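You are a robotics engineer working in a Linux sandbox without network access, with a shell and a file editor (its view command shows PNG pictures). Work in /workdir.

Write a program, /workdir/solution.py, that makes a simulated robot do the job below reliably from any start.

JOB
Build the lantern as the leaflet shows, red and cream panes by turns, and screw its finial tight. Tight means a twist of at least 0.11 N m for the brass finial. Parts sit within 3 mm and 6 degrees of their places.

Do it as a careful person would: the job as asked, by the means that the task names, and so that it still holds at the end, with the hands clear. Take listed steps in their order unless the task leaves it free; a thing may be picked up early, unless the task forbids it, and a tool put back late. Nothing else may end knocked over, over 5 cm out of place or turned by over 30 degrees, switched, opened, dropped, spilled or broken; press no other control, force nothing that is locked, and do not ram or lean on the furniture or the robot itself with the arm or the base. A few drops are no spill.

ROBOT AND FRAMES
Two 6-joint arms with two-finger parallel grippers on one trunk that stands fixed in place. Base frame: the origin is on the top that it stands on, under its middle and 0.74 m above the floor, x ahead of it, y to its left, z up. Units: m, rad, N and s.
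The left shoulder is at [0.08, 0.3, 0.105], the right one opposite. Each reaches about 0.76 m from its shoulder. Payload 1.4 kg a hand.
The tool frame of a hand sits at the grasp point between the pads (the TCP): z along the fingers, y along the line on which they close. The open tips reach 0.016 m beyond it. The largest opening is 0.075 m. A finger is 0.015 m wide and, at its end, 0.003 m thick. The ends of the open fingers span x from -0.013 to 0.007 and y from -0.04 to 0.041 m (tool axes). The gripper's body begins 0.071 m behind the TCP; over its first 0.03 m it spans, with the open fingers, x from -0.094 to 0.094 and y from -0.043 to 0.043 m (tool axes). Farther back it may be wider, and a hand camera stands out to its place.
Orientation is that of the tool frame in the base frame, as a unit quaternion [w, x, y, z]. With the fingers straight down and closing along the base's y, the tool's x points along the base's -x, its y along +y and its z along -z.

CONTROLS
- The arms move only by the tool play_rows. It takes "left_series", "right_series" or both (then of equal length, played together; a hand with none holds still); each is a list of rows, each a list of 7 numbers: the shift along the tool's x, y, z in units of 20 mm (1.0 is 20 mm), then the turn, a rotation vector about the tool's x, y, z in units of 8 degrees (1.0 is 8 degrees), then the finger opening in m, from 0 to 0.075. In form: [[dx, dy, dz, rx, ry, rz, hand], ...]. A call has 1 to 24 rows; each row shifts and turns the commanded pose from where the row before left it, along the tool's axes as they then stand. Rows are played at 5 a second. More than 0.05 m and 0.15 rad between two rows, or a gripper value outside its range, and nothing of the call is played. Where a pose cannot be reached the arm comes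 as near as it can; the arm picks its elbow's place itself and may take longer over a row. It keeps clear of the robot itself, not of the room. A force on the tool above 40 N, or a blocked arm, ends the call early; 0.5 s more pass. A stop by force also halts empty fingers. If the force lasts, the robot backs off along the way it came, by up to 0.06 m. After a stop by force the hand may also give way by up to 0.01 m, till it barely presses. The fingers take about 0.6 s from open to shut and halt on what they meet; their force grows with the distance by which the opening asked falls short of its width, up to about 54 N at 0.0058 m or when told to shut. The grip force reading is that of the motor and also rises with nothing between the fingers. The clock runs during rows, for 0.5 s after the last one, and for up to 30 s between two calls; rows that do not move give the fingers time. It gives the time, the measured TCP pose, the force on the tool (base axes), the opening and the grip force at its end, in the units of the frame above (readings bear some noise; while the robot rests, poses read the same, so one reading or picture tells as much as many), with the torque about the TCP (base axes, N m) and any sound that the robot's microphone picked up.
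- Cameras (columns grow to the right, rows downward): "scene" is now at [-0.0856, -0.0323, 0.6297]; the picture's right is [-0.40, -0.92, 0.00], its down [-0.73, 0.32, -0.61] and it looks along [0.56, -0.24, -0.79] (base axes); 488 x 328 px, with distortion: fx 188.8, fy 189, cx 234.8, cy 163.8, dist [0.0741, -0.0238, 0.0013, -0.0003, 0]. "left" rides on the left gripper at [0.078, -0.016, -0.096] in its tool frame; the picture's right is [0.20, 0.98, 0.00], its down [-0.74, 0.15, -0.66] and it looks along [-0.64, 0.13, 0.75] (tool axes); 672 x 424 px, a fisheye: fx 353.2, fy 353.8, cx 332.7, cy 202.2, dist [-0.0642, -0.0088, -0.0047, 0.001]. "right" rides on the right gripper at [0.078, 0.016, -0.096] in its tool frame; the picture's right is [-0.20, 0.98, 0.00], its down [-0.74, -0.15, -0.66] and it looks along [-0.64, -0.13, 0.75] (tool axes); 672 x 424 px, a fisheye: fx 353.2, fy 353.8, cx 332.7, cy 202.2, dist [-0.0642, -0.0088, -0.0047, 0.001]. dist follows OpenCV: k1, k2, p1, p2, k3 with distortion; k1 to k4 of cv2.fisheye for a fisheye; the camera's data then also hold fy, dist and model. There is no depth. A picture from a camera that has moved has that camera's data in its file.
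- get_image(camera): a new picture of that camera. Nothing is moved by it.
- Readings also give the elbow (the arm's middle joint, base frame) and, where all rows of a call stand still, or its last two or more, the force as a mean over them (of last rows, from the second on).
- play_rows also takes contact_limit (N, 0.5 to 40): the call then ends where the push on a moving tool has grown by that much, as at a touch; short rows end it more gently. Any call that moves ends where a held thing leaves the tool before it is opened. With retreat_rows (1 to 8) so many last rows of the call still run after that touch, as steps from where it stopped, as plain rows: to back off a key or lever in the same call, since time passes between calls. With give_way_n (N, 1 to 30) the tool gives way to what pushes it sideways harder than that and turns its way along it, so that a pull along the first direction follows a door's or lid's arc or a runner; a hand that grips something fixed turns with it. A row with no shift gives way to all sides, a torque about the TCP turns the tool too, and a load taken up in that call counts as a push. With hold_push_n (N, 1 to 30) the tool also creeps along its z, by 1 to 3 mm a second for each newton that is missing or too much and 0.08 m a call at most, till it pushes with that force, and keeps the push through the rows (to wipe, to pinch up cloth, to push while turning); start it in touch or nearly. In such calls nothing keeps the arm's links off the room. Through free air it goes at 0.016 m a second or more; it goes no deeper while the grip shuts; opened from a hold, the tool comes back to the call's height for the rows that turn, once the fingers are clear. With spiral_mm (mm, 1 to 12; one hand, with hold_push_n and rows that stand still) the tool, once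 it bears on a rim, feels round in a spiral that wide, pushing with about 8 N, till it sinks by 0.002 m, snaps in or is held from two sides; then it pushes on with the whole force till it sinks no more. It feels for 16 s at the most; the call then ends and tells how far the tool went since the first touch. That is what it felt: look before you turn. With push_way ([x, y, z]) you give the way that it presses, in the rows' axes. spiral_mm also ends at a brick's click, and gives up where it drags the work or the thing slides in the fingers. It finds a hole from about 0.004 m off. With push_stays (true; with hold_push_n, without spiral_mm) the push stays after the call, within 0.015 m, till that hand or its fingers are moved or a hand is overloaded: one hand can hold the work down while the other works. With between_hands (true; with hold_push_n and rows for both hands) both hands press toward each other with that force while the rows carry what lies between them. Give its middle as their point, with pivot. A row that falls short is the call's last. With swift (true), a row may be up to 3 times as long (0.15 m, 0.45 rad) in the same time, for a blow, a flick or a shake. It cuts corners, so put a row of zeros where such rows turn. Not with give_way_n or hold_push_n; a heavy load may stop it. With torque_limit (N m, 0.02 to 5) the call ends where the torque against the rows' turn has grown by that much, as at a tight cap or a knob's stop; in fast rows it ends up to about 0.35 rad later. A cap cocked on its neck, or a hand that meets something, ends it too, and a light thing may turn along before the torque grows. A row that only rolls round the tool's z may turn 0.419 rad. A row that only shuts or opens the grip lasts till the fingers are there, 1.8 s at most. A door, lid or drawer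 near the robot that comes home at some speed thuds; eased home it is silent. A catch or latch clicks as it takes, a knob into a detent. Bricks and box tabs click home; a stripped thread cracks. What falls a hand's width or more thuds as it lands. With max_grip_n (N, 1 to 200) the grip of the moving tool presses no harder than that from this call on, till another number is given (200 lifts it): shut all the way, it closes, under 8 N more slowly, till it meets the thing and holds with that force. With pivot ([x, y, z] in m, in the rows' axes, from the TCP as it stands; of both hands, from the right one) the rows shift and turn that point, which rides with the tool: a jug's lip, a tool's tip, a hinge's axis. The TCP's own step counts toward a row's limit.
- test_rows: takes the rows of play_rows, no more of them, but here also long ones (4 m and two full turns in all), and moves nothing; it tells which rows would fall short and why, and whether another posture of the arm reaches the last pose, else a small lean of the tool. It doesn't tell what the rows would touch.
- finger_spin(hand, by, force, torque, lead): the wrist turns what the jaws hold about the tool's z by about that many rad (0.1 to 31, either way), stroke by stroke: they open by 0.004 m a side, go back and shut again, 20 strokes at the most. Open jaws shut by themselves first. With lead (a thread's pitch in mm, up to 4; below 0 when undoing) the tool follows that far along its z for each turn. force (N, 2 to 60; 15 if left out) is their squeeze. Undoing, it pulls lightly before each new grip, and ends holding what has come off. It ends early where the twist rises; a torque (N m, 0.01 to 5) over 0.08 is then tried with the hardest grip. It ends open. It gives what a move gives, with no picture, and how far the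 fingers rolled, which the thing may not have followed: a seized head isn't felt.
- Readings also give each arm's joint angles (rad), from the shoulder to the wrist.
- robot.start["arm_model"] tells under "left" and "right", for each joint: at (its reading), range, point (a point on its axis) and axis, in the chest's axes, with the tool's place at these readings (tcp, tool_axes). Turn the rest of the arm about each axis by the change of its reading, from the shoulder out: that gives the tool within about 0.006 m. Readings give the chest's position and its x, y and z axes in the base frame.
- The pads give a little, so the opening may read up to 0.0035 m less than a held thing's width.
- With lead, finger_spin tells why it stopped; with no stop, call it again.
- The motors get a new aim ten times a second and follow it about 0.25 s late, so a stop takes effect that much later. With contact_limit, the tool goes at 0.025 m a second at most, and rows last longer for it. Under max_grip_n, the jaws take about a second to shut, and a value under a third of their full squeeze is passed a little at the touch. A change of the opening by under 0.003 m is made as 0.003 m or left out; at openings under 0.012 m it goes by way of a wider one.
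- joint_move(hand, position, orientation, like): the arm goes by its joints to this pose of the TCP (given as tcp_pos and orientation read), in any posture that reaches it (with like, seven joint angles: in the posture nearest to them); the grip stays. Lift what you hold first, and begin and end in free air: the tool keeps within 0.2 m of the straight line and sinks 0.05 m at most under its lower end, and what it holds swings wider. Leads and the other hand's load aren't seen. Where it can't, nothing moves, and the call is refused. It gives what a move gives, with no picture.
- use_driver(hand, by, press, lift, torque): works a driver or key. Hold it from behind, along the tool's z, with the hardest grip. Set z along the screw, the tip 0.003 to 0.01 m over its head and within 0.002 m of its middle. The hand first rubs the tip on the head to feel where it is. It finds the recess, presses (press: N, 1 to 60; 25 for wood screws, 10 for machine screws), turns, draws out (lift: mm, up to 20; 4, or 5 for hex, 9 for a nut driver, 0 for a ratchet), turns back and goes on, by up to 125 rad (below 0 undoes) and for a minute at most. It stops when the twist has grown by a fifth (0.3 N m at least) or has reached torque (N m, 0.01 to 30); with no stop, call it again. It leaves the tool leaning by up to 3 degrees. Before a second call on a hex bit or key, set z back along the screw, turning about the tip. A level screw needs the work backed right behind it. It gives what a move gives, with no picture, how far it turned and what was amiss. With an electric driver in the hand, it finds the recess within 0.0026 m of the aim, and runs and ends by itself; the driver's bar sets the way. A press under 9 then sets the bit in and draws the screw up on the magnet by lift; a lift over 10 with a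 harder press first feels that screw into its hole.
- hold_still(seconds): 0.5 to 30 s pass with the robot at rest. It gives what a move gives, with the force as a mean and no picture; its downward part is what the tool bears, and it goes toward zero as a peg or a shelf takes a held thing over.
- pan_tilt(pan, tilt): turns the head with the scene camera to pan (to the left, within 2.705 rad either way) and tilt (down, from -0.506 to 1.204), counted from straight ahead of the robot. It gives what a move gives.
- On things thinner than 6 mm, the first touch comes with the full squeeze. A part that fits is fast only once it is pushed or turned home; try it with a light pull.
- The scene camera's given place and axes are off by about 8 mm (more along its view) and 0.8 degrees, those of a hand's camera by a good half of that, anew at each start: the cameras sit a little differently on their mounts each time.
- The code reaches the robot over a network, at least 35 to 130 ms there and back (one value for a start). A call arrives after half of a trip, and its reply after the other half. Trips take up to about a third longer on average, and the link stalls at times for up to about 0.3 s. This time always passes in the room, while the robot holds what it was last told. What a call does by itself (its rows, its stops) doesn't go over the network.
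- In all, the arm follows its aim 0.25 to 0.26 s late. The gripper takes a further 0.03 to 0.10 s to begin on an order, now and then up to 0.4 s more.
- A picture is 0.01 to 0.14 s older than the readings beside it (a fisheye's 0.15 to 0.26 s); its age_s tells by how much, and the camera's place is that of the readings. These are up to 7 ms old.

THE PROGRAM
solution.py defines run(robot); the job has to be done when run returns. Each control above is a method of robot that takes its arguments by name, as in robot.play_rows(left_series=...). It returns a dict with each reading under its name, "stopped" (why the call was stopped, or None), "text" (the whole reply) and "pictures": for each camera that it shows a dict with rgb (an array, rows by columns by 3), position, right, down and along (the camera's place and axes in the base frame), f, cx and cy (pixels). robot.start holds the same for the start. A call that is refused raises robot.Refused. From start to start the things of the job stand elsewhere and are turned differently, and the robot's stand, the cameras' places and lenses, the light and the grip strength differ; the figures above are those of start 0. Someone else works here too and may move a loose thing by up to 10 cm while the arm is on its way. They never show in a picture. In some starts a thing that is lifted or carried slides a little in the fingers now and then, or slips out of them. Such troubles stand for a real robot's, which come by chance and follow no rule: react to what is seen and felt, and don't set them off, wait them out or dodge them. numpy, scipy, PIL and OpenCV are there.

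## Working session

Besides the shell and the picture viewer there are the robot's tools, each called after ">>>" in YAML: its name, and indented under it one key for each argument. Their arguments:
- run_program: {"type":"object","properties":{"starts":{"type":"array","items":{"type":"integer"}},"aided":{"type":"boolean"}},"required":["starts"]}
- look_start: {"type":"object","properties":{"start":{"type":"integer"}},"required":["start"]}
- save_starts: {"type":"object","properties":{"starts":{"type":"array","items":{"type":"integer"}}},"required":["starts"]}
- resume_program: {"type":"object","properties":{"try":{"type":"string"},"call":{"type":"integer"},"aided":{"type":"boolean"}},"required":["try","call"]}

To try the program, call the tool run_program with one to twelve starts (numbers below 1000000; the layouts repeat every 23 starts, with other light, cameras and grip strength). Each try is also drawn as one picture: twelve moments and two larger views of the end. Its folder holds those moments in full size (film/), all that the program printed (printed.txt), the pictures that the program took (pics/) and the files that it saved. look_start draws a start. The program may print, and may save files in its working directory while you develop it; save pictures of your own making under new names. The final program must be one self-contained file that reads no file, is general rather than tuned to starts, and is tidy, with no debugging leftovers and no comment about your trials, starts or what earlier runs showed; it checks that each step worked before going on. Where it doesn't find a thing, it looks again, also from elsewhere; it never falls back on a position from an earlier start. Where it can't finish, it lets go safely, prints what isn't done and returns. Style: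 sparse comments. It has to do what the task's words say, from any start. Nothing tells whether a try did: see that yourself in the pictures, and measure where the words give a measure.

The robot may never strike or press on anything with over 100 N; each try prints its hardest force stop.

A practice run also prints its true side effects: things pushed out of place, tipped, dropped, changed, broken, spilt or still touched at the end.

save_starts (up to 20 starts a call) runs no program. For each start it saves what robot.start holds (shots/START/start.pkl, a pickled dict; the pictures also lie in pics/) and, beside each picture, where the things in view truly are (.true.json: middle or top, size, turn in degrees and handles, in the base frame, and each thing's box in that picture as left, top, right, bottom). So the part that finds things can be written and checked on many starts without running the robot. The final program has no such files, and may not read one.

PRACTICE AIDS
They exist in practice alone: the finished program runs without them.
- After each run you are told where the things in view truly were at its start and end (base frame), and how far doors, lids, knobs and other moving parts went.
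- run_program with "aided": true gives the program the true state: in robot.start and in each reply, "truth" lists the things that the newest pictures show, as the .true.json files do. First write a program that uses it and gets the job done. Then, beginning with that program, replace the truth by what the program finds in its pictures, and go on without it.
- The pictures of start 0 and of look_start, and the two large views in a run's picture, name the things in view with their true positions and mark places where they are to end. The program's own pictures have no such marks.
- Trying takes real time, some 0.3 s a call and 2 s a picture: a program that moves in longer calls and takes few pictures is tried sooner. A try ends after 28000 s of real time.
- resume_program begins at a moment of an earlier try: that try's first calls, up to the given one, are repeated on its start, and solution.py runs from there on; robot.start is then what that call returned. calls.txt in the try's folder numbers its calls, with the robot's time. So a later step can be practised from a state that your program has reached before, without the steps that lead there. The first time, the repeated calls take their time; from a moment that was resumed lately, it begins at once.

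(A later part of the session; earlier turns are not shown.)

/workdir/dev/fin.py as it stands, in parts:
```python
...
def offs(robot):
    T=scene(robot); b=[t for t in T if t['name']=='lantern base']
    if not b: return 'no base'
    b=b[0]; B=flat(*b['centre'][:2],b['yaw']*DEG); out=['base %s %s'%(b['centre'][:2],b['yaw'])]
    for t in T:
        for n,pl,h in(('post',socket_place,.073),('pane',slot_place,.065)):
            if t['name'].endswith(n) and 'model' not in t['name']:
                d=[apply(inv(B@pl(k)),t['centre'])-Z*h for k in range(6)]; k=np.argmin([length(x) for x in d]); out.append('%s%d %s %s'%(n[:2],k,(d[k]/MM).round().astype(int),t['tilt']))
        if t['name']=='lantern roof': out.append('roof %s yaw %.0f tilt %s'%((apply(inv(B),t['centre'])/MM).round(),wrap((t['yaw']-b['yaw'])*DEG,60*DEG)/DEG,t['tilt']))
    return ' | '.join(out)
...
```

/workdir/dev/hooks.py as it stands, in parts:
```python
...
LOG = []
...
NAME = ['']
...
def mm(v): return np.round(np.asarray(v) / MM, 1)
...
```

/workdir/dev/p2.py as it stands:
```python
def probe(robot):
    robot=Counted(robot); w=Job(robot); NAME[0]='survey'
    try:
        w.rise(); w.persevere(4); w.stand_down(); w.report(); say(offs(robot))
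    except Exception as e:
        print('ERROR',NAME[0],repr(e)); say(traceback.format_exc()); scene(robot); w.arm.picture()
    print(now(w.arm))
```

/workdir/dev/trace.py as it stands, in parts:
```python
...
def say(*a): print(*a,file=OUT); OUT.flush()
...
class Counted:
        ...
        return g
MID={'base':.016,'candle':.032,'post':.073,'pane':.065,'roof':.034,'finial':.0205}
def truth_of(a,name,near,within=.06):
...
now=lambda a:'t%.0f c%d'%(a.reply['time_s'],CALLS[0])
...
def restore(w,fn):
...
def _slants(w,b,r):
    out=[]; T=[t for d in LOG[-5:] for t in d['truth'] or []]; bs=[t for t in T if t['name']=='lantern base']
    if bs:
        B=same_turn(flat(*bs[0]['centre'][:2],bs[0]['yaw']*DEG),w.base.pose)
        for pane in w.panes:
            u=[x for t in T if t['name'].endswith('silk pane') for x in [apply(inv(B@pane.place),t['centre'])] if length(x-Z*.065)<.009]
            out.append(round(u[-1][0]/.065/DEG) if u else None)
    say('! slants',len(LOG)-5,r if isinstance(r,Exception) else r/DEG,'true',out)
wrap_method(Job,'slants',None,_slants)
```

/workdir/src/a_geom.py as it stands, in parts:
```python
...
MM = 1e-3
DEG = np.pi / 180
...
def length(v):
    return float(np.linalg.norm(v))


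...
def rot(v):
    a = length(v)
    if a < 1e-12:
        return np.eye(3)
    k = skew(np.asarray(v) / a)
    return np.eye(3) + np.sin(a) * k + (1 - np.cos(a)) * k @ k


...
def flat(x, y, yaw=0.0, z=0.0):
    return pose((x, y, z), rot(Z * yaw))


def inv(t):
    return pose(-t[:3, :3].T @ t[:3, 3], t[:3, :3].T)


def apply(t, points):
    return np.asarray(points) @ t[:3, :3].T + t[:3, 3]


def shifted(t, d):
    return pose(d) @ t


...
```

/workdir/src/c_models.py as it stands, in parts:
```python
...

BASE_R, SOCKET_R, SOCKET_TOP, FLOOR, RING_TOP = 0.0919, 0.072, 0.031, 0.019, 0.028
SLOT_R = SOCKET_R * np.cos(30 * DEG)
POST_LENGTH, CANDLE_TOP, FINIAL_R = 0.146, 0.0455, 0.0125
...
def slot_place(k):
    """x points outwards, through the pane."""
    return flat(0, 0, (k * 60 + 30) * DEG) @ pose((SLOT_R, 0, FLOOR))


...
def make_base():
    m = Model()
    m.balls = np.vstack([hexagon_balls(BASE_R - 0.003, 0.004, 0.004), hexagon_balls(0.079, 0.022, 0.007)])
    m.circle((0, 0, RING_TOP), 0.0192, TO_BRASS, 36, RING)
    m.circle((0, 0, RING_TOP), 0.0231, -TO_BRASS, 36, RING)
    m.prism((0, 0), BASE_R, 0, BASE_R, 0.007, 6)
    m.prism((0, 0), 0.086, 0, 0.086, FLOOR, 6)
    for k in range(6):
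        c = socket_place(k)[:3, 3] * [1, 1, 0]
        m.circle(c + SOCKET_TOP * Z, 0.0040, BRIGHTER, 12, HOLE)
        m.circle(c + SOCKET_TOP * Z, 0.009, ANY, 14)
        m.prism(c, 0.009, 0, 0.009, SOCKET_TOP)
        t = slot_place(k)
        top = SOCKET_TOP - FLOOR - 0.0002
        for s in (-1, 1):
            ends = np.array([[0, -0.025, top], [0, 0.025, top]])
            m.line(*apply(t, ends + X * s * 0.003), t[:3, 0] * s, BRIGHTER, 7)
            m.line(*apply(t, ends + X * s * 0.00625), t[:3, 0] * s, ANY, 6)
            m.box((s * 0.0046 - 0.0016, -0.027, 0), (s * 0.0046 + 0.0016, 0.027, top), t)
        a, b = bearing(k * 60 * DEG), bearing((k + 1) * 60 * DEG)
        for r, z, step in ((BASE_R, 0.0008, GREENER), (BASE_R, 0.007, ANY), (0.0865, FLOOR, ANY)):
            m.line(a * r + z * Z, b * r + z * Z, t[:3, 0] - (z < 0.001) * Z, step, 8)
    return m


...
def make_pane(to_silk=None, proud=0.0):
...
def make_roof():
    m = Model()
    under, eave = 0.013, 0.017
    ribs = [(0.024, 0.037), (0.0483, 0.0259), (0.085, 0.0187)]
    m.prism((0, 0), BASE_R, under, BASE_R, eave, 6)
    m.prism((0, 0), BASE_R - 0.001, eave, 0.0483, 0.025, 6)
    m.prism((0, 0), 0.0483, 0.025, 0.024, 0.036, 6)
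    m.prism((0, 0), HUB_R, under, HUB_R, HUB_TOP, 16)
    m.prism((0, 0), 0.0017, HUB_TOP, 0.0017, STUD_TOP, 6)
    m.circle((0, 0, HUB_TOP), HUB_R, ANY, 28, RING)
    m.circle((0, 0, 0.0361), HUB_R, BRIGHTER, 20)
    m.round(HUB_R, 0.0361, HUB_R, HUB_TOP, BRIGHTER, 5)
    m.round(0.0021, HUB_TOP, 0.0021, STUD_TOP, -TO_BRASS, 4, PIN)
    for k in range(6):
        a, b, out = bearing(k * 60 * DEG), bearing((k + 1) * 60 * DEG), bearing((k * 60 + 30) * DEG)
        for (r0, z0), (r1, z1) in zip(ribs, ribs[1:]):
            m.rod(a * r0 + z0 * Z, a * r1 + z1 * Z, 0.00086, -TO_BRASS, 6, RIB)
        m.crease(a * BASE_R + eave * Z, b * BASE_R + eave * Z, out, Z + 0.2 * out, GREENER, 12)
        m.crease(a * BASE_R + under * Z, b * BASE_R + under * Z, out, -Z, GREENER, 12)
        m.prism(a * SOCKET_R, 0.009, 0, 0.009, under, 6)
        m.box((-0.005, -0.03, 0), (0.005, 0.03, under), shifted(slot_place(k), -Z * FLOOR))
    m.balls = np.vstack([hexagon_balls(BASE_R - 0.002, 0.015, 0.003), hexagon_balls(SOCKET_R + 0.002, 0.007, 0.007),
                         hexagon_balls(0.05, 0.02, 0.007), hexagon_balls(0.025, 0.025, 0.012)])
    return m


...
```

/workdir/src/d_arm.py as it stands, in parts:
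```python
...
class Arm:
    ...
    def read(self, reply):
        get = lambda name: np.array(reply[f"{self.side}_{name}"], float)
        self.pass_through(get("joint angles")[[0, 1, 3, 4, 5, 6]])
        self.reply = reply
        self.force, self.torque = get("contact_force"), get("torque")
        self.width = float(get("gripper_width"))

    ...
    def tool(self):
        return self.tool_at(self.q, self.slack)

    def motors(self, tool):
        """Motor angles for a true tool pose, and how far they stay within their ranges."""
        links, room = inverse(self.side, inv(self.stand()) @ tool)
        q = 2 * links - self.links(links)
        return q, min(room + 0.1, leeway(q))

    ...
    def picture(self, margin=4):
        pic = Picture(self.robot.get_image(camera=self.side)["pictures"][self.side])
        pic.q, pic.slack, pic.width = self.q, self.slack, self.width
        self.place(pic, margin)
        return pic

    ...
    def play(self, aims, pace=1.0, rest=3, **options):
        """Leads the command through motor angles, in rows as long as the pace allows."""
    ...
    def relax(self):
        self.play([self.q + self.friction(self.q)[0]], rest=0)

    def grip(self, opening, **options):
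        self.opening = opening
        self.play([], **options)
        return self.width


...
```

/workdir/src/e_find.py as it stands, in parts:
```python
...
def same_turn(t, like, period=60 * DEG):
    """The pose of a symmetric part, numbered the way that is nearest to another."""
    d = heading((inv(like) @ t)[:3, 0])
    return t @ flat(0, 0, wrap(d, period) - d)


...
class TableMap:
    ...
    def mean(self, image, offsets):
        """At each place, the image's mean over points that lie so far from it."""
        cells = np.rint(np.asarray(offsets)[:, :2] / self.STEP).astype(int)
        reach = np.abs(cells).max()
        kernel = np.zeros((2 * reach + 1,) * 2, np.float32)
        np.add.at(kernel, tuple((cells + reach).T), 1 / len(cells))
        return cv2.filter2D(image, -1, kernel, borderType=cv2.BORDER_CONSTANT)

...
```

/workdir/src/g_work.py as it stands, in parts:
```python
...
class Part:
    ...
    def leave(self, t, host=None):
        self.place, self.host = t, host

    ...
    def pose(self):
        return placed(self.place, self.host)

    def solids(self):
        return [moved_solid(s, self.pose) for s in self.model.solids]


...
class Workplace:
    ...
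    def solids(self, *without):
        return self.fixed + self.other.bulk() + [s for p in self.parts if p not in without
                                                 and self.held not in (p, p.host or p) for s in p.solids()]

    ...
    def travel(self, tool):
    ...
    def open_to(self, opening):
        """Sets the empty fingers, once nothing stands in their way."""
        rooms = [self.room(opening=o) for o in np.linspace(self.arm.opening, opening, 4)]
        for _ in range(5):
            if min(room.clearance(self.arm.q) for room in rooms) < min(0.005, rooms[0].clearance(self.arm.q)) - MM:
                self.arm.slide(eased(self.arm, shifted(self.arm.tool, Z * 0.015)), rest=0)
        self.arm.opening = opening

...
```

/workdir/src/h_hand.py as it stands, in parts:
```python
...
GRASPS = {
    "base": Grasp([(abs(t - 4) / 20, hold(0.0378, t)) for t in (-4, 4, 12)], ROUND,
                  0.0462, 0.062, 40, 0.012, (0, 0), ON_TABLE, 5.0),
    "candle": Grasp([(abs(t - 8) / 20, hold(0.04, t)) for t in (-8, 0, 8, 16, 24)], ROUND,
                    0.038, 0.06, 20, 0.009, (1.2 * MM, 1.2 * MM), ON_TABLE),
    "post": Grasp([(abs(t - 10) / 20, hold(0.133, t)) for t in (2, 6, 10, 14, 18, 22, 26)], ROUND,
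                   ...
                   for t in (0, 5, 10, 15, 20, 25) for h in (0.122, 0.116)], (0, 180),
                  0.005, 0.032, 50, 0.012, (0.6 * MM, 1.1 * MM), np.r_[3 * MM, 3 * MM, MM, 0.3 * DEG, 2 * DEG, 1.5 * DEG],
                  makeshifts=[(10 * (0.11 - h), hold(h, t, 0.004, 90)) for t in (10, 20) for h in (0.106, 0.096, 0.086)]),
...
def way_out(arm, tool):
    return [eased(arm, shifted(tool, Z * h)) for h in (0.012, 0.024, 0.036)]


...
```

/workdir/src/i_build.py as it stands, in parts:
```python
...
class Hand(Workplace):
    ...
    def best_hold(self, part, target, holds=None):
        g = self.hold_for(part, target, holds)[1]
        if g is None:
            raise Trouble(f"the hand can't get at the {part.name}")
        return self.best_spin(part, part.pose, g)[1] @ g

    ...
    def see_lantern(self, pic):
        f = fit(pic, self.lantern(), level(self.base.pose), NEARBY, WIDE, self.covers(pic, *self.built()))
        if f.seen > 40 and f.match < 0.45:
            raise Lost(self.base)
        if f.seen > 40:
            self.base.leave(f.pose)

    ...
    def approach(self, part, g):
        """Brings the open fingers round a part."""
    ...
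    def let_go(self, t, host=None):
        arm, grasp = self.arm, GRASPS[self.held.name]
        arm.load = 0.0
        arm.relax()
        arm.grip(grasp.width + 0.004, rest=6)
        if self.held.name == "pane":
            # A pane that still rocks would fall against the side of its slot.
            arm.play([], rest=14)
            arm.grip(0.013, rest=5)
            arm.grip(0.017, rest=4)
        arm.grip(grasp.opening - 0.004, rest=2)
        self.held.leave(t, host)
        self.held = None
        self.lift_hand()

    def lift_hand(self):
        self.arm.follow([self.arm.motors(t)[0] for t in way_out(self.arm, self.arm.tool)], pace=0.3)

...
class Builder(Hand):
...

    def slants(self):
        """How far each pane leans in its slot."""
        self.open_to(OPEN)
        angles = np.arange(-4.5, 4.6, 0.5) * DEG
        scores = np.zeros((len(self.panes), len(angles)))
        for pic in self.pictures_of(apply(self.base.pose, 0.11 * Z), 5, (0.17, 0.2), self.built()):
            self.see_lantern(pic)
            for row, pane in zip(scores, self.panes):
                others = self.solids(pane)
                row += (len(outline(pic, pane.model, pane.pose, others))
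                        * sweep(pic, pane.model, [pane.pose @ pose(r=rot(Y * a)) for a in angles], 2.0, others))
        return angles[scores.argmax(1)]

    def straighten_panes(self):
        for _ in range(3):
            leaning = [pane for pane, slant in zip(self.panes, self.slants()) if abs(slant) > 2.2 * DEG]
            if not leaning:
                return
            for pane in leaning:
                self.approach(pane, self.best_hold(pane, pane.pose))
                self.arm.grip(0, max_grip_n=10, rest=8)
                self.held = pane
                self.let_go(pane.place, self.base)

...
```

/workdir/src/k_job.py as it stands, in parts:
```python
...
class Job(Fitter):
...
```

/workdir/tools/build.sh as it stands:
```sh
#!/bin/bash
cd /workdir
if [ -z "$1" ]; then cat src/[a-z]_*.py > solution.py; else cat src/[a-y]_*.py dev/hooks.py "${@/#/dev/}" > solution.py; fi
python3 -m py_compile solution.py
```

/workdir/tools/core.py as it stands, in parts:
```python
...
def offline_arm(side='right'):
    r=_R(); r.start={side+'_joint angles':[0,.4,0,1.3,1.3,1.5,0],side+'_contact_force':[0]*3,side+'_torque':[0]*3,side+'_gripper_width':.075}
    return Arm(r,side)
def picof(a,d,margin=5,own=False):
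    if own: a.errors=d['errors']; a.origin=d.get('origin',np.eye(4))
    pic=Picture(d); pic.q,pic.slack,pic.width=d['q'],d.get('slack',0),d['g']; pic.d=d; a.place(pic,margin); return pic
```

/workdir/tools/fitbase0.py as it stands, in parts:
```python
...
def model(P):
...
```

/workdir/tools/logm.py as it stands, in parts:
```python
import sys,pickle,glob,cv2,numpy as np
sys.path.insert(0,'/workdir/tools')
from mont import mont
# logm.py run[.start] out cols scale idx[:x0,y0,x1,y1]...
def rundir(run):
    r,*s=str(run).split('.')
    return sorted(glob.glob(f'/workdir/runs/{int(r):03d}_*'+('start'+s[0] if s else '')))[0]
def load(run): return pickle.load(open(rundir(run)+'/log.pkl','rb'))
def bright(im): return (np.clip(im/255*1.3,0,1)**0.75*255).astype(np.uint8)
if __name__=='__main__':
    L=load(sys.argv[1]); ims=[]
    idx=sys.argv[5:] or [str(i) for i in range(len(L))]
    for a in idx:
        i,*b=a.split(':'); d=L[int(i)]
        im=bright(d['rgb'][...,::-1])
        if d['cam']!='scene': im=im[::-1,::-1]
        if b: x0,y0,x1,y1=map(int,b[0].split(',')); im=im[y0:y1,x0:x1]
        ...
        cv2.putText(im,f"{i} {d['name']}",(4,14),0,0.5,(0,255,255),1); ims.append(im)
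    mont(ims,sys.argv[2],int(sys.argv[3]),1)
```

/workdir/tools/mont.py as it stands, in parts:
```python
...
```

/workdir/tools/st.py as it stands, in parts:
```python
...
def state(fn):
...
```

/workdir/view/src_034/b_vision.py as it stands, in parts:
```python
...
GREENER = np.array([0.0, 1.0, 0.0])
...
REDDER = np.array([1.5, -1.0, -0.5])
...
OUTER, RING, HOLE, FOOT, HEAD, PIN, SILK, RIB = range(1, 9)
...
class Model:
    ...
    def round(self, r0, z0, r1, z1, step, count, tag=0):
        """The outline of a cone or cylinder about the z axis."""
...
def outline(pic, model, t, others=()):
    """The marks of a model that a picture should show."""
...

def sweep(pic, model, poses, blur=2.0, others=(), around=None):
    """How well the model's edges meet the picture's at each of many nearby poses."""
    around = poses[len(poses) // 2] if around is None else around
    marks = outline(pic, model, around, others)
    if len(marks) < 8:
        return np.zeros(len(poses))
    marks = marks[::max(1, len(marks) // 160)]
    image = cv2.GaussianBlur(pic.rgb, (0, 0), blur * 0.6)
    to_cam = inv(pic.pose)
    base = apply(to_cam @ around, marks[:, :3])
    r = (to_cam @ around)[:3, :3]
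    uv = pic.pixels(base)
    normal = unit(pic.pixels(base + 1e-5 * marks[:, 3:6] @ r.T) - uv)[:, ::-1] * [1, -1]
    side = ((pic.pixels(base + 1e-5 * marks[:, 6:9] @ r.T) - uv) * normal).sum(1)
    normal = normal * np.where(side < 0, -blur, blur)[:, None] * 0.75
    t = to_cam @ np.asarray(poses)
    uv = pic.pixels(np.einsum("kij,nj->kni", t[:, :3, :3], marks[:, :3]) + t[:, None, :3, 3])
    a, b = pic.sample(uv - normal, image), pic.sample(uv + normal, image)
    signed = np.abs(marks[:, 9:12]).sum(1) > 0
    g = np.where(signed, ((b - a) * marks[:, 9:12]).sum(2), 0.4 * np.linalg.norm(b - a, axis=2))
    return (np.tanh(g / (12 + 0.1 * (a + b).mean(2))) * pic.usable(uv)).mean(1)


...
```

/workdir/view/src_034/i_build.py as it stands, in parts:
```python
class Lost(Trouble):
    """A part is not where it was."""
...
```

View /workdir/view/a.png

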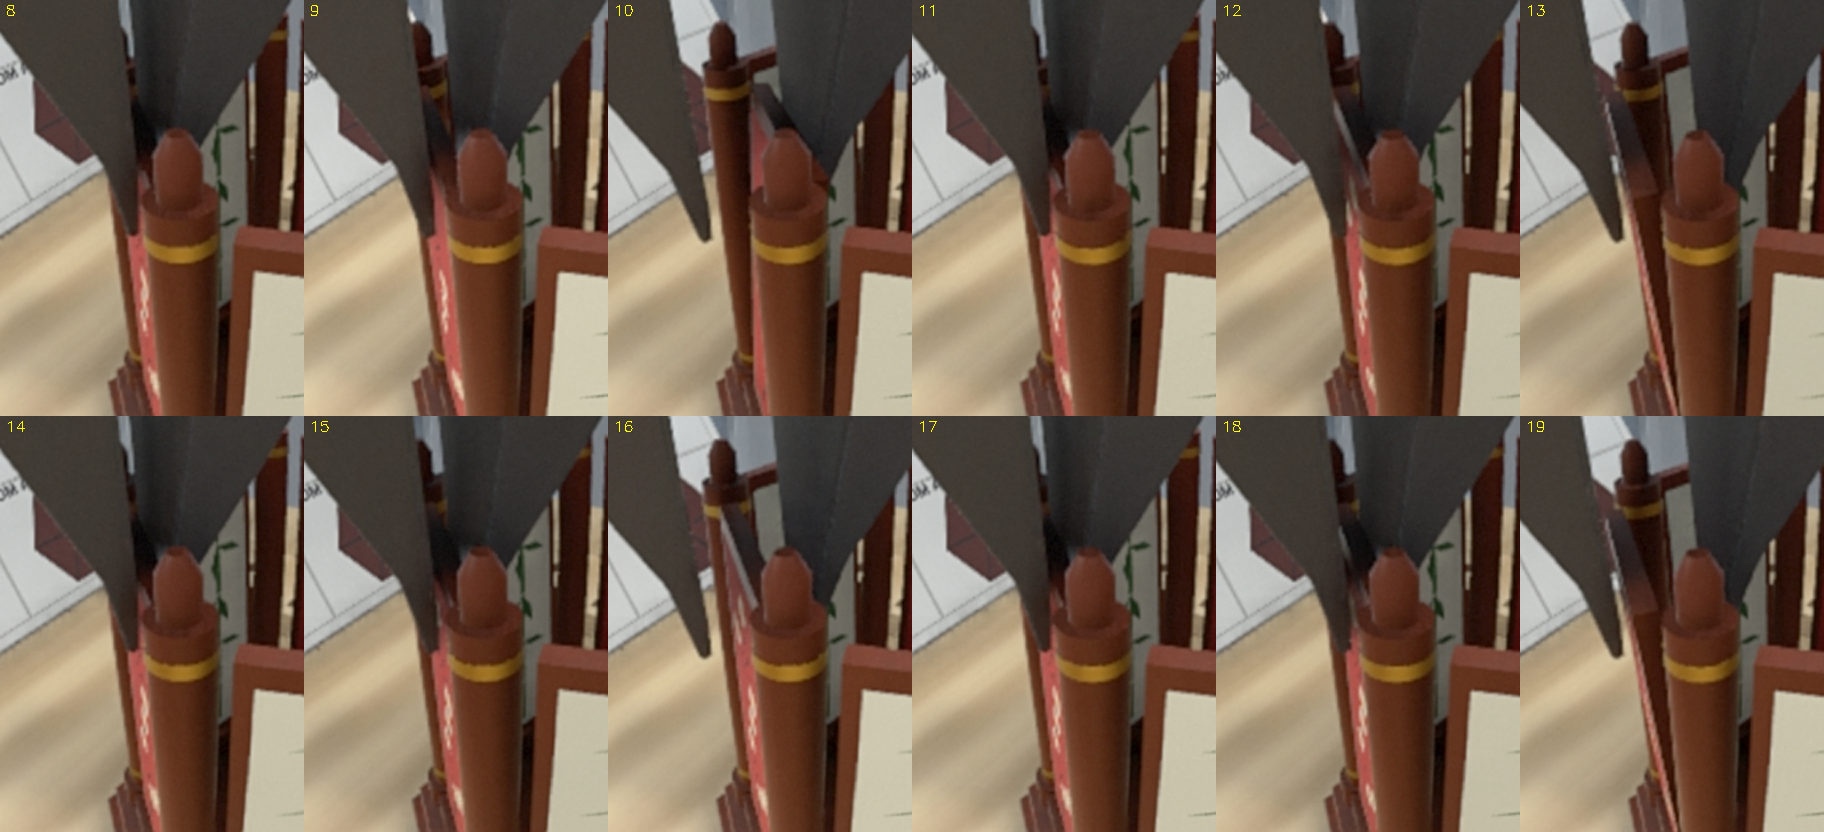

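```bash
cd /workdir && cat > dev/p15.py <<'E'
def probe(robot):
    robot=Counted(robot); w=Job(robot); NAME[0]='rel'; a=w.arm
    restore(w,'/workdir/runs/036_start8/state_c712.pkl')
    def T(pane):
        pic=a.picture(); b=[t for t in a.truth if t['name']=='lantern base'][0]; Bt=same_turn(flat(*b['centre'][:2],b['yaw']*DEG),w.base.pose)
        u=[(apply(inv(Bt@pane.place),t['centre']),t['tilt']) for t in a.truth if t['name'].endswith('silk pane')]
        u=[(x,k) for x,k in u if length(x-Z*.065)<.009]
        return '%+.0f%s'%(u[0][0][0]/MM,"'"*u[0][1]) if u else '?'
    def burst(tag,n): say('  ',tag,len(LOG),*[T(pane) for _ in range(n)],a.width,now(a))
    try:
        for pane in w.panes[:1]:
            g=w.best_hold(pane,pane.pose); w.approach(pane,g); a.relax()
            say('pane',w.panes.index(pane),'tcp',mm(apply(inv(pane.pose),a.tool[:3,3])),'y',(pane.pose[:3,:3].T@a.tool[:3,1]).round(3),T(pane),now(a))
            for force,first in ((10,.009),(1,.009),(1,.009),(10,.012),(1,.012),(10,.012)):
                a.grip(0,max_grip_n=force,rest=12); burst('shut %d'%force,1)
                a.grip(first,rest=2); burst('first',8)
                a.play([],rest=24); burst('later',6)
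                a.grip(.022,rest=1); burst('22',6)
    except Exception as e:
        print('TROUBLE',NAME[0],repr(e)); say(traceback.format_exc())
    print(now(w.arm))
E
tools/build.sh trace.py fin.py p15.py
```

```text
(no output)
```

>>> resume_program:
  try: "036_start8"
  call: 712
  aided: true

```text
start 8: the program ran to its end; ended at 1007 s after 158 calls; force stops 0; side effects: none; picture: runs/038_start8/film.png
truly, at the start (base frame, m): lantern base middle [0.386, -0.192, 0.016], turned 71.0 degrees; electric candle middle [0.177, -0.303, 0.033], turned 80.0 degrees; lantern post middle [0.207, 0.069, 0.075], turned -90.0 degrees; red silk pane middle [0.227, -0.382, 0.069], turned -90.0 degrees; lantern post middle [0.207, 0.023, 0.075], turned -90.0 degrees; cream silk pane middle [0.362, -0.382, 0.069], turned -90.0 degrees; lantern post middle [0.207, -0.023, 0.075], turned -90.0 degrees; red silk pane middle [0.272, -0.382, 0.069], turned -90.0 degrees; lantern post middle [0.253, 0.069, 0.075], turned -90.0 degrees; cream silk pane middle [0.407, -0.382, 0.069], turned -90.0 degrees; lantern post middle [0.253, 0.023, 0.075], turned -90.0 degrees; red silk pane middle [0.317, -0.382, 0.069], turned -90.0 degrees; lantern post middle [0.253, -0.023, 0.075], turned -90.0 degrees; cream silk pane middle [0.452, -0.382, 0.069], turned -90.0 degrees; lantern roof middle [0.414, 0.037, 0.034], turned 11.0 degrees; brass finial middle [0.237, -0.494, 0.012], turned -103.0 degrees
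truly, at the end (base frame, m): lantern base middle [0.324, -0.215, 0.016], turned 79.0 degrees; electric candle middle [0.324, -0.215, 0.051], turned 85.0 degrees; lantern post middle [0.269, -0.168, 0.092], turned -131.0 degrees; red silk pane middle [0.364, -0.167, 0.084], turned -41.0 degrees; lantern post middle [0.337, -0.144, 0.092], turned -131.0 degrees; cream silk pane middle [0.388, -0.226, 0.084], turned 79.0 degrees; lantern post middle [0.392, -0.191, 0.092], turned -146.0 degrees; red silk pane middle [0.344, -0.276, 0.084], turned 19.0 degrees; lantern post middle [0.256, -0.238, 0.092], turned -131.0 degrees; cream silk pane middle [0.302, -0.154, 0.084], turned 19.0 degrees; lantern post middle [0.31, -0.285, 0.092], turned -161.0 degrees; red silk pane middle [0.263, -0.203, 0.084], turned 79.0 degrees; lantern post middle [0.378, -0.261, 0.092], turned -161.0 degrees; cream silk pane middle [0.282, -0.261, 0.084], turned -41.0 degrees; lantern roof middle [0.414, 0.037, 0.034], turned 11.0 degrees; model leg middle [0.223, 0.348, 0.033], turned -90.0 degrees
t1006 c870
```

```bash
cd /workdir && cut -c1-200 runs/038_start8/trace.txt; python3 - <<'E'
import sys; sys.path.insert(0,'/workdir/tools')
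from core import *
L=load('038.8')
cols=[]
for t in range(6):
    rows=[]
    for i in range(2+21*t,23+21*t):
        im=bright(np.asarray(L[i]['rgb'],np.float32)[...,::-1])[::-1,::-1]
        rows.append(np.hstack([im[183:188,305:375],np.zeros((5,3,3),np.uint8),im[300:305,315:360]])); rows.append(np.zeros((1,118,3),np.uint8)+(255 if (i-2)%21 in(0,8,14) else 0))
    cols.append(cv2.resize(np.vstack(rows).astype(np.uint8),None,fx=4,fy=4,interpolation=cv2.INTER_NEAREST))
cv2.imwrite('/workdir/view/a.png',np.vstack([np.hstack(cols[:3]),np.hstack(cols[3:])]))
E
```

```text
  lantern 0 [-0.6 -1.   0.2 -0.2 -0.1  0.2] 0.59/414 true-est [ 8.  -6.2  0.2]
pane 0 tcp [  0.7   4.1 122.9] y [1.    0.003 0.001] +0 t922 c720
   shut 10 2 +1 0.0046 t926 c722
   first 3 -1' +0 +1' -1' +0 +1' -1' +1 0.0092 t928 c731
   later 11 +1 -1' +1 +1 -1' +1 0.0092 t934 c738
   22 17 -4'''' -4'''' -4'''' -4'''' -4'''' -4'''' 0.0222 t936 c745
   shut 1 23 +1 0.0046 t940 c747
   first 24 +0 +0 +1 +0 +1 +0 +0 +0 0.0092 t942 c756
   later 32 +0 +0 +0 +0 +0 +0 0.0092 t948 c763
   22 38 +0 +0 +0 +0 +0 +0 0.0222 t950 c770
   shut 1 44 +1 0.0048 t955 c772
   first 45 +1' -1' +1 +1' -1' +1 +1' -1' 0.0092 t956 c781
   later 53 +1' +0 +0 +1' -1' +0 0.0092 t963 c788
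   22 59 -4'''' -4'''' -4'''' -4'''' -4'''' -4'''' 0.0222 t964 c795
   shut 10 65 +0 0.0046 t969 c797
   first 66 +0 -1' +1 +1' +0 -1' +0 +0 0.0117 t970 c806
   later 74 +0 +0 +0 +0 +0 +0 0.0117 t976 c813
   22 80 +0 +0 +0 +0 +0 +0 0.0218 t978 c820
   shut 1 86 +0 0.0048 t983 c822
   first 87 -1' +0 +1' +1 -1' +0 +1' +1 0.0119 t985 c831
   later 95 -1' -1' -1' -1' -1' -1' 0.0119 t991 c838
   22 101 -1' -1' -1' -1' -1' -1' 0.022 t992 c845
   shut 10 107 +0 0.0046 t997 c847
   first 108 +0 +1 +0 +0 +1 +0 +1 +1 0.0117 t998 c856
   later 116 +0 +0 +0 +0 +0 +0 0.0117 t1005 c863
   22 122 +0 +0 +0 +0 +0 +0 0.0218 t1006 c870
```

View /workdir/view/a.png

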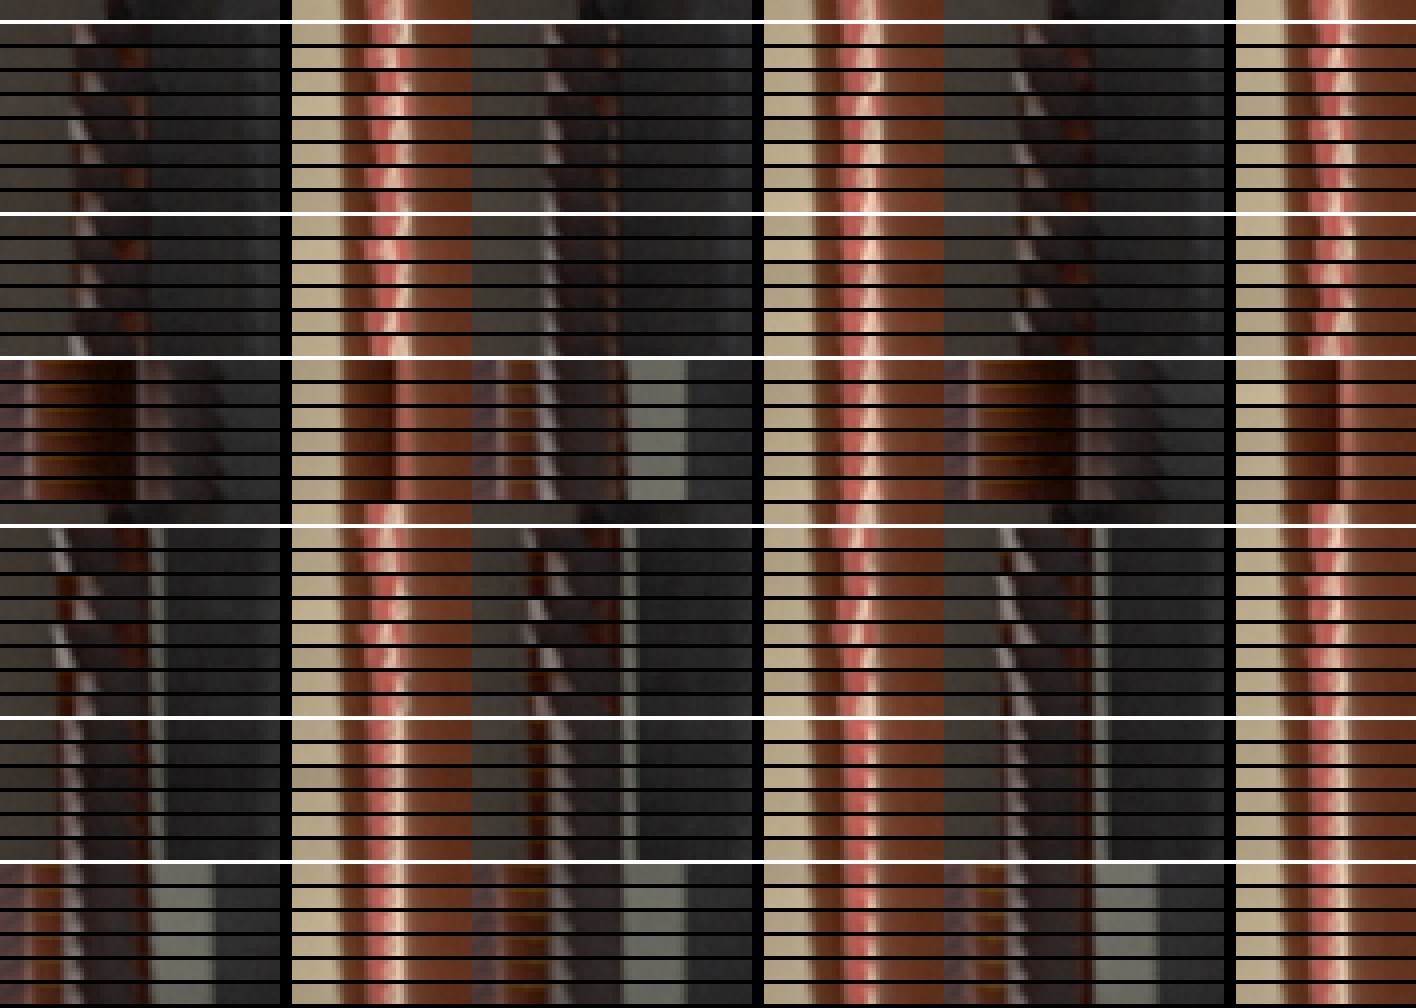

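```bash
cd /workdir && cat > dev/p15.py <<'E'
def probe(robot):
    robot=Counted(robot); w=Job(robot); NAME[0]='rel'; a=w.arm
    restore(w,'/workdir/runs/036_start8/state_c712.pkl')
    def T(pane):
        pic=a.picture(); b=[t for t in a.truth if t['name']=='lantern base'][0]; Bt=same_turn(flat(*b['centre'][:2],b['yaw']*DEG),w.base.pose)
        u=[(apply(inv(Bt@pane.place),t['centre']),t['tilt']) for t in a.truth if t['name'].endswith('silk pane')]
        u=[(x,k) for x,k in u if length(x-Z*.065)<.009]
        return '%+.0f%s'%(u[0][0][0]/MM,"'"*u[0][1]) if u else '?'
    try:
        for pane in w.panes:
            g=w.best_hold(pane,pane.pose); w.approach(pane,g); a.relax()
            say('pane',w.panes.index(pane),'tcp',mm(apply(inv(pane.pose),a.tool[:3,3])),T(pane),now(a))
            for first in (.011,.0125,.014):
                out=[]
                for force in (50,10,10):
                    a.grip(0,max_grip_n=force,rest=8)
                    a.grip(first,rest=45); a.grip(.024,rest=2); out.append(T(pane))
                say('  ',first,*out,'tcp',mm(apply(inv(pane.pose),a.tool[:3,3])))
            w.lift_hand(); say('   up',T(pane))
    except Exception as e:
        print('TROUBLE',NAME[0],repr(e)); say(traceback.format_exc())
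    print(now(w.arm))
E
tools/build.sh trace.py fin.py p15.py
```

```text
(no output)
```

>>> resume_program:
  try: "036_start8"
  call: 712
  aided: true

```text
start 8: the program ran to its end; ended at 1768 s after 325 calls; force stops 0; side effects: none; picture: runs/039_start8/film.png
truly, at the start (base frame, m): lantern base middle [0.386, -0.192, 0.016], turned 71.0 degrees; electric candle middle [0.177, -0.303, 0.033], turned 80.0 degrees; lantern post middle [0.207, 0.069, 0.075], turned -90.0 degrees; red silk pane middle [0.227, -0.382, 0.069], turned -90.0 degrees; lantern post middle [0.207, 0.023, 0.075], turned -90.0 degrees; cream silk pane middle [0.362, -0.382, 0.069], turned -90.0 degrees; lantern post middle [0.207, -0.023, 0.075], turned -90.0 degrees; red silk pane middle [0.272, -0.382, 0.069], turned -90.0 degrees; lantern post middle [0.253, 0.069, 0.075], turned -90.0 degrees; cream silk pane middle [0.407, -0.382, 0.069], turned -90.0 degrees; lantern post middle [0.253, 0.023, 0.075], turned -90.0 degrees; red silk pane middle [0.317, -0.382, 0.069], turned -90.0 degrees; lantern post middle [0.253, -0.023, 0.075], turned -90.0 degrees; cream silk pane middle [0.452, -0.382, 0.069], turned -90.0 degrees; lantern roof middle [0.414, 0.037, 0.034], turned 11.0 degrees; brass finial middle [0.237, -0.494, 0.012], turned -103.0 degrees
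truly, at the end (base frame, m): lantern base middle [0.324, -0.215, 0.016], turned 79.0 degrees; electric candle middle [0.324, -0.215, 0.051], turned 85.0 degrees; lantern post middle [0.269, -0.167, 0.092], turned -131.0 degrees; red silk pane middle [0.364, -0.167, 0.084], turned -41.0 degrees; lantern post middle [0.337, -0.144, 0.092], turned -131.0 degrees; cream silk pane middle [0.388, -0.226, 0.084], turned 79.0 degrees; lantern post middle [0.392, -0.191, 0.092], turned -147.0 degrees; red silk pane middle [0.342, -0.271, 0.084], turned 19.0 degrees; lantern post middle [0.256, -0.238, 0.092], turned -131.0 degrees; cream silk pane middle [0.304, -0.16, 0.084], turned 19.0 degrees; lantern post middle [0.31, -0.285, 0.092], turned -161.0 degrees; red silk pane middle [0.263, -0.202, 0.084], turned 79.0 degrees; lantern post middle [0.378, -0.262, 0.092], turned -161.0 degrees; cream silk pane middle [0.284, -0.259, 0.084], turned -41.0 degrees; lantern roof middle [0.414, 0.037, 0.034], turned 11.0 degrees; brass finial middle [0.237, -0.494, 0.012], turned -103.0 degrees
t1768 c1037
```

```bash
cd /workdir && grep -v lantern runs/039_start8/trace.txt | cut -c1-200
```

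```text
pane 0 tcp [  0.8   3.7 122.5] +0 t921 c719
   0.011 -1' +0 -1' tcp [  0.3   3.9 123.1]
   0.0125 +2'' -1' -4'''' tcp [  0.3   3.9 123.1]
   0.014 -3''' -3'' -1' tcp [  0.3   3.9 123.1]
   up -1'
pane 1 tcp [ -0.4   3.1 123.9] -2'' t1063 c773
   0.011 +0 +0 +0 tcp [ -0.4   3.9 123.5]
   0.0125 +4'''' +0 -2'' tcp [ -0.6   3.6 123.9]
   0.014 +1' +2'' +2'' tcp [ -0.7   3.2 124.4]
   up +2''
pane 2 tcp [ -0.3   4.  121.6] -0 t1207 c828
   0.011 -0 +3'' +0 tcp [ -1.7   3.4 122.9]
   0.0125 +0 +1' -1' tcp [ -1.7   3.4 122.9]
   0.014 +0 +3'' +0 tcp [ -1.7   3.4 123.1]
   up +0
pane 3 tcp [ -0.8   4.3 122.6] -3''' t1348 c881
   0.011 +0 +3'' +2' tcp [ -0.7   4.3 123.2]
   0.0125 +0 +3'' +0 tcp [ -0.7   4.4 123.5]
   0.014 +3'' +3'' -2'' tcp [ -0.6   4.4 124.2]
   up -2''
pane 4 tcp [  0.8   3.7 122.2] +2'' t1492 c936
   0.011 +1 +1 -4'''' tcp [  0.8   3.5 122.6]
   0.0125 -1' -1' +1 tcp [  1.1   2.8 123.6]
   0.014 -1' -4'''' -4'''' tcp [  0.8   2.8 123.8]
   up -4''''
pane 5 tcp [  0.8   4.2 122.8] +0 t1634 c990
   0.011 +0 +1' +0 tcp [  0.3   3.9 123.3]
   0.0125 +0 +0 +0 tcp [  0.5   3.5 123.9]
   0.014 +0 +1'' +3'' tcp [  0.5   3.5 123.9]
   up +3''
```

```bash
cd /workdir && cat > tools/slant.py <<'E'
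import sys; sys.path.insert(0,'/workdir/tools')
from st import *
import st
angles=np.arange(-5,5.1,.25)*DEG
def silk_model(step,proud):
    m=make_pane(step,proud); m.contours=[]; return m
SR,SC=silk_model(REDDER,.0004),silk_model(GREENER,0)
def curves(w,pic):
    out=[]
    for pane in w.panes:
        m=SR if pane.model.marks[0,9]>1 else SC; others=w.solids(pane)
        n=len(outline(pic,m,pane.pose,others))
        out.append((n,sweep(pic,m,[pane.pose@pose(r=rot(Y*a)) for a in angles],1.5,others)))
    return out
def truths(w,d):
    b=[t for t in d['truth'] if t['name']=='lantern base'][0]; B=same_turn(flat(*b['centre'][:2],b['yaw']*DEG),w.base.pose); out=[]
    for pane in w.panes:
        u=[(apply(inv(B@pane.place),t['centre']),t['tilt']) for t in d['truth'] if t['name'].endswith('silk pane')]; u=[(x,k) for x,k in u if length(x-Z*.065)<.009]
        out.append(int(np.sign(u[0][0][0])*u[0][1]) if u else None)
    return out
if __name__=='__main__':
    w=state('/workdir/runs/036_start8/state_c712.pkl'); L=load('036.8')
    for i in range(94,114):
        d=L[i]; p=picof(offline_arm(),d,4,own=True); w.base.leave(d['fits'][-1]['pose']); w.arm.q=d['q']
        print(i,' | '.join('%4s %+.1f %.2f/%2d'%(t,angles[c.argmax()]/DEG,c.max(),n) if n>=8 else ' '*17 for t,(n,c) in zip(truths(w,d),curves(w,p))))
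E
python3 tools/slant.py
```

```text
94    0 -0.2 0.65/31 |   -2 -2.0 0.71/28 |    0 +0.2 0.89/12 |   -2 -0.8 0.83/40 |    2 -0.8 0.54/12 |    0 -0.2 0.90/17
95    0 +0.2 0.79/25 |   -2 -0.2 0.76/40 |    0 -5.0 0.32/19 |   -2 -2.8 0.71/19 |    2 +2.5 0.86/21 |    0 +0.2 0.81/34
96   -2 -3.2 0.67/40 |   -2 -2.2 0.73/17 |    0 -0.2 0.53/20 |   -2 -1.5 0.89/30 |    2 +1.2 0.77/30 |    0 -0.2 0.86/12
97   -2 -3.5 0.69/40 |    0 -2.8 0.14/20 |    0 -0.2 0.64/24 |   -2 -1.8 0.88/34 |    2 +1.0 0.69/18 |    0 -0.8 0.78/21
98   -2 -2.8 0.82/30 |    0 -0.2 0.75/10 |   -2 -2.2 0.84/31 |   -2 -2.2 0.84/17 |    2 +0.5 0.74/40 |    0 +0.0 0.56/ 9
99   -2 -1.5 0.66/20 |    0 +0.2 0.75/35 |   -2 -1.2 0.82/19 |   -1 +0.8 0.83/40 |    2 +1.8 0.77/24 |    0 -4.0 0.20/19
100   -2 -2.5 0.71/30 |    0 -0.2 0.70/32 |   -2 -1.2 0.90/12 |    0 +1.2 0.81/40 |    3 -3.2 0.54/11 |    0 +0.0 0.88/17
101   -2 -2.2 0.82/25 |    0 +1.5 0.78/40 |   -2 -2.5 0.40/19 |    0 +0.5 0.77/16 |    3 +3.5 0.85/21 |    0 +0.5 0.80/33
102    0 -1.2 0.70/40 |    0 -0.2 0.62/17 |   -2 -2.0 0.57/19 |    0 +0.5 0.92/28 |    3 +2.5 0.72/31 |    0 -0.5 0.88/11
103    0 -1.5 0.71/40 |    0 +5.0 0.16/20 |   -2 -1.8 0.73/24 |    0 +0.5 0.89/33 |    3 +2.5 0.60/17 |    0 -0.8 0.72/22
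104    0 -0.8 0.83/28 |    0 -0.5 0.79/12 |    0 -0.8 0.84/30 |    0 +0.0 0.78/17 |    3 +1.8 0.75/40 |    0 +0.0 0.69/10
105    0 +0.0 0.70/21 |    0 +0.0 0.74/35 |    0 +0.2 0.76/19 |    0 +1.2 0.81/40 |    3 +3.0 0.37/24 |    0 -4.0 0.20/19
106    0 -0.5 0.69/30 |    0 -0.8 0.67/32 |    0 +0.2 0.88/12 |    0 +1.0 0.78/40 |    0 +0.0 0.72/11 |    0 +0.0 0.88/17
107    0 +0.0 0.80/25 |    0 +1.5 0.75/40 |    0 -5.0 0.31/19 |    0 -0.2 0.75/18 |    0 +0.8 0.95/21 |    0 +0.5 0.84/33
108   -4 -4.5 0.71/40 |    0 -0.2 0.62/17 |    0 -0.2 0.49/17 |    0 +0.8 0.87/32 |    0 -0.5 0.78/31 |    0 -0.5 0.97/10
109   -4 -4.5 0.71/40 |    2 -0.5 0.17/20 |    0 -0.2 0.62/24 |    0 +0.5 0.88/35 |    0 +0.0 0.63/20 |    0 -0.8 0.78/21
110   -4 -3.7 0.77/30 |    2 +1.8 0.80/12 |   -2 -3.0 0.85/30 |    0 +0.0 0.70/17 |    0 -1.2 0.72/40 |    0 +0.0 0.67/10
111   -4 -2.8 0.65/20 |    2 +2.2 0.73/34 |   -3 -2.0 0.73/20 |   -2 -0.2 0.81/40 |    0 +0.0 0.85/24 |    0 +3.5 0.54/19
112   -4 -3.5 0.72/30 |    2 +2.2 0.65/33 |   -3 -2.0 0.87/10 |   -2 -0.8 0.80/40 |    0 +0.0 0.66/ 9 |    0 +0.0 0.87/17
113   -4 -3.5 0.63/40 |    2 +2.0 0.79/31 |                   |   -2 -1.0 0.89/40 |    0 -0.2 0.83/22 |                  
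```

```bash
cd /workdir && cat > tools/slant2.py <<'E'
import sys; sys.path.insert(0,'/workdir/tools')
from slant import *
w=state('/workdir/runs/036_start8/state_c712.pkl'); L=load('036.8')
P=[]
for i in range(95,113):
    d=L[i]; p=picof(offline_arm(),d,4,own=True); P.append((d,p))
for full in (0,1):
  for dz in (0,-.0005,-.001,-.0015):
    err=[]; ns=[]
    for d,p in P:
        w.base.leave(d['fits'][-1]['pose']); w.arm.q=d['q']
        for pane,t in zip(w.panes,truths(w,d)):
            if length((pane.pose[:3,3]-p.tool[:3,3])[:2])<.02 or t is None: continue
            red=pane.model.marks[0,9]>1; m=(pane.model if full else SR if red else SC); others=w.solids(pane)
            c=sweep(p,m,[pane.pose@pose(Z*dz,rot(Y*a)) for a in angles],1.5,others)
            err.append((angles[c.argmax()]/DEG-t,c.max(),red))
    e=np.array(err); ok=e[:,1]>(.4 if full else .55)
    print(full,dz,'n',ok.sum(),len(e),'mean %.2f sd %.2f'%(e[ok,0].mean(),e[ok,0].std()),'red %.2f cream %.2f'%(e[ok&(e[:,2]>0),0].mean(),e[ok&(e[:,2]==0),0].mean()),'score',np.percentile(e[:,1],[5,50,95]).round(2), '>1.2:',(abs(e[ok,0])>1.2).sum())
E
python3 tools/slant2.py
```

```text
0 0 n 78 90 mean 0.03 sd 0.81 red -0.03 cream 0.07 score [0.25 0.75 0.89] >1.2: 16
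0 -0.0005 n 78 90 mean 0.03 sd 0.62 red -0.01 cream 0.06 score [0.24 0.76 0.9 ] >1.2: 6
0 -0.001 n 78 90 mean 0.03 sd 0.46 red 0.03 cream 0.03 score [0.22 0.77 0.91] >1.2: 1
0 -0.0015 n 79 90 mean 0.05 sd 0.54 red 0.04 cream 0.05 score [0.22 0.78 0.94] >1.2: 2
1 0 n 46 90 mean 0.22 sd 1.14 red 0.02 cream 0.43 score [0.16 0.43 0.76] >1.2: 14
1 -0.0005 n 49 90 mean 0.13 sd 0.93 red 0.01 cream 0.28 score [0.17 0.44 0.77] >1.2: 11
1 -0.001 n 50 90 mean 0.09 sd 0.70 red 0.04 cream 0.15 score [0.17 0.44 0.78] >1.2: 7
1 -0.0015 n 54 90 mean 0.06 sd 0.58 red 0.06 cream 0.06 score [0.18 0.46 0.79] >1.2: 1
```

```bash
cd /workdir && python3 - <<'E'
import re
def sub(f,a,b,n=1):
    s=open(f).read(); assert s.count(a)>=1,(f,a); open(f,'w').write(s.replace(a,b) if n==0 else s.replace(a,b,n))
c='src/c_models.py'
sub(c,"BASE_R, SOCKET_R, SOCKET_TOP, FLOOR, RING_TOP = 0.0919, 0.072, 0.031, 0.019, 0.028\nSLOT_R = SOCKET_R * np.cos(30 * DEG)",
 "BASE_R, SOCKET_R, SOCKET_TOP, FLOOR, RING_TOP = 0.0919, 0.072, 0.031, 0.019, 0.028\nSLOT_R, SLOT_FLOOR = SOCKET_R * np.cos(30 * DEG), 0.018")
sub(c,"pose((SLOT_R, 0, FLOOR))","pose((SLOT_R, 0, SLOT_FLOOR))")
sub(c,"top = SOCKET_TOP - FLOOR - 0.0002","top = SOCKET_TOP - SLOT_FLOOR - 0.0002")
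sub(c,"shifted(slot_place(k), -Z * FLOOR)","shifted(slot_place(k), -Z * SLOT_FLOOR)")
sub('src/h_hand.py',"0.005, 0.032, 50, 0.012, (0.6","0.005, 0.032, 50, 0.013, (0.6")
b='src/b_vision.py'
sub(b,'''def sweep(pic, model, poses, blur=2.0, others=(), around=None):
    """How well the model's edges meet the picture's at each of many nearby poses."""
    around = poses[len(poses) // 2] if around is None else around
    marks = outline(pic, model, around, others)
''','''def sweep(pic, model, poses, blur=2.0, others=(), around=None, tag=None):
    """How well the model's edges, or those with a tag, meet the picture's at each of many nearby poses."""
    around = poses[len(poses) // 2] if around is None else around
    marks = outline(pic, model, around, others)
    marks = marks if tag is None else marks[marks[:, 12] == tag]
''')
i='src/i_build.py'
sub(i,'''        arm.grip(grasp.width + 0.004, rest=6)
        if self.held.name == "pane":
            # A pane that still rocks would fall against the side of its slot.
            arm.play([], rest=14)
            arm.grip(0.013, rest=5)
            arm.grip(0.017, rest=4)
''','''        if self.held.name == "pane":
            # A pane that still rocks would fall against the side of its slot.
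            arm.grip(0.011, rest=40)
        else:
            arm.grip(grasp.width + 0.004, rest=6)
''')
s=open(i).read(); a=s.index('    def slants(self):'); e=s.index('    def straighten_panes')
s=s[:a]+'''    def slants(self):
        """How far each pane leans in its slot, as seen from above the others."""
        angles, votes = np.arange(-5, 5.1, 0.25) * DEG, {pane: [] for pane in self.panes}
        self.open_to(GRASPS["pane"].opening)
        above = [way_out(self.arm, pane.pose @ self.best_hold(pane, pane.pose))[-1] for pane in self.panes]
        for tool in sorted(above, key=lambda t: self.arm.motors(t)[0][5]):
            self.travel(tool)
            pic = self.arm.picture()
            self.see_lantern(pic)
            for pane in self.panes:
                poses = [pane.pose @ pose(r=rot(Y * a)) for a in angles]
                scores = sweep(pic, pane.model, poses, 1.5, self.solids(pane), tag=SILK)
                if scores.max() > 0.55 and length((tool - pane.pose)[:2, 3]) > 0.03:
                    votes[pane].append(angles[scores.argmax()])
        for pane in self.panes:
            if not votes[pane]:
                raise Lost(pane)
        return [np.median(votes[pane]) for pane in self.panes]

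'''+s[e:]
s=s.replace('''        for _ in range(3):
            leaning = [pane for pane, slant in zip(self.panes, self.slants()) if abs(slant) > 2.2 * DEG]''','''        for _ in range(8):
            leaning = [pane for pane, slant in zip(self.panes, self.slants()) if abs(slant) > 1.4 * DEG]''')
open(i,'w').write(s)
t='dev/trace.py'
sub(t,"out.append(round(u[-1][0]/.065/DEG) if u else None)","out.append(int(np.sign(u[-1][0][0])*u[-1][1]) if u else None)")
sub(t,"u=[x for t in T if","u=[(x,t['tilt']) for t in T if")
sub(t,"else r/DEG,'true'","else np.array(r)/DEG,'true'")
sub(t,"MID={'base':.016,'candle':.032,'post':.073,'pane':.065,","MID={'base':.016,'candle':.032,'post':.073,'pane':.066,")
sub('dev/fin.py',"('pane',slot_place,.065)","('pane',slot_place,.066)")
E
tools/build.sh trace.py fin.py p2.py
```

```text
(no output)
```

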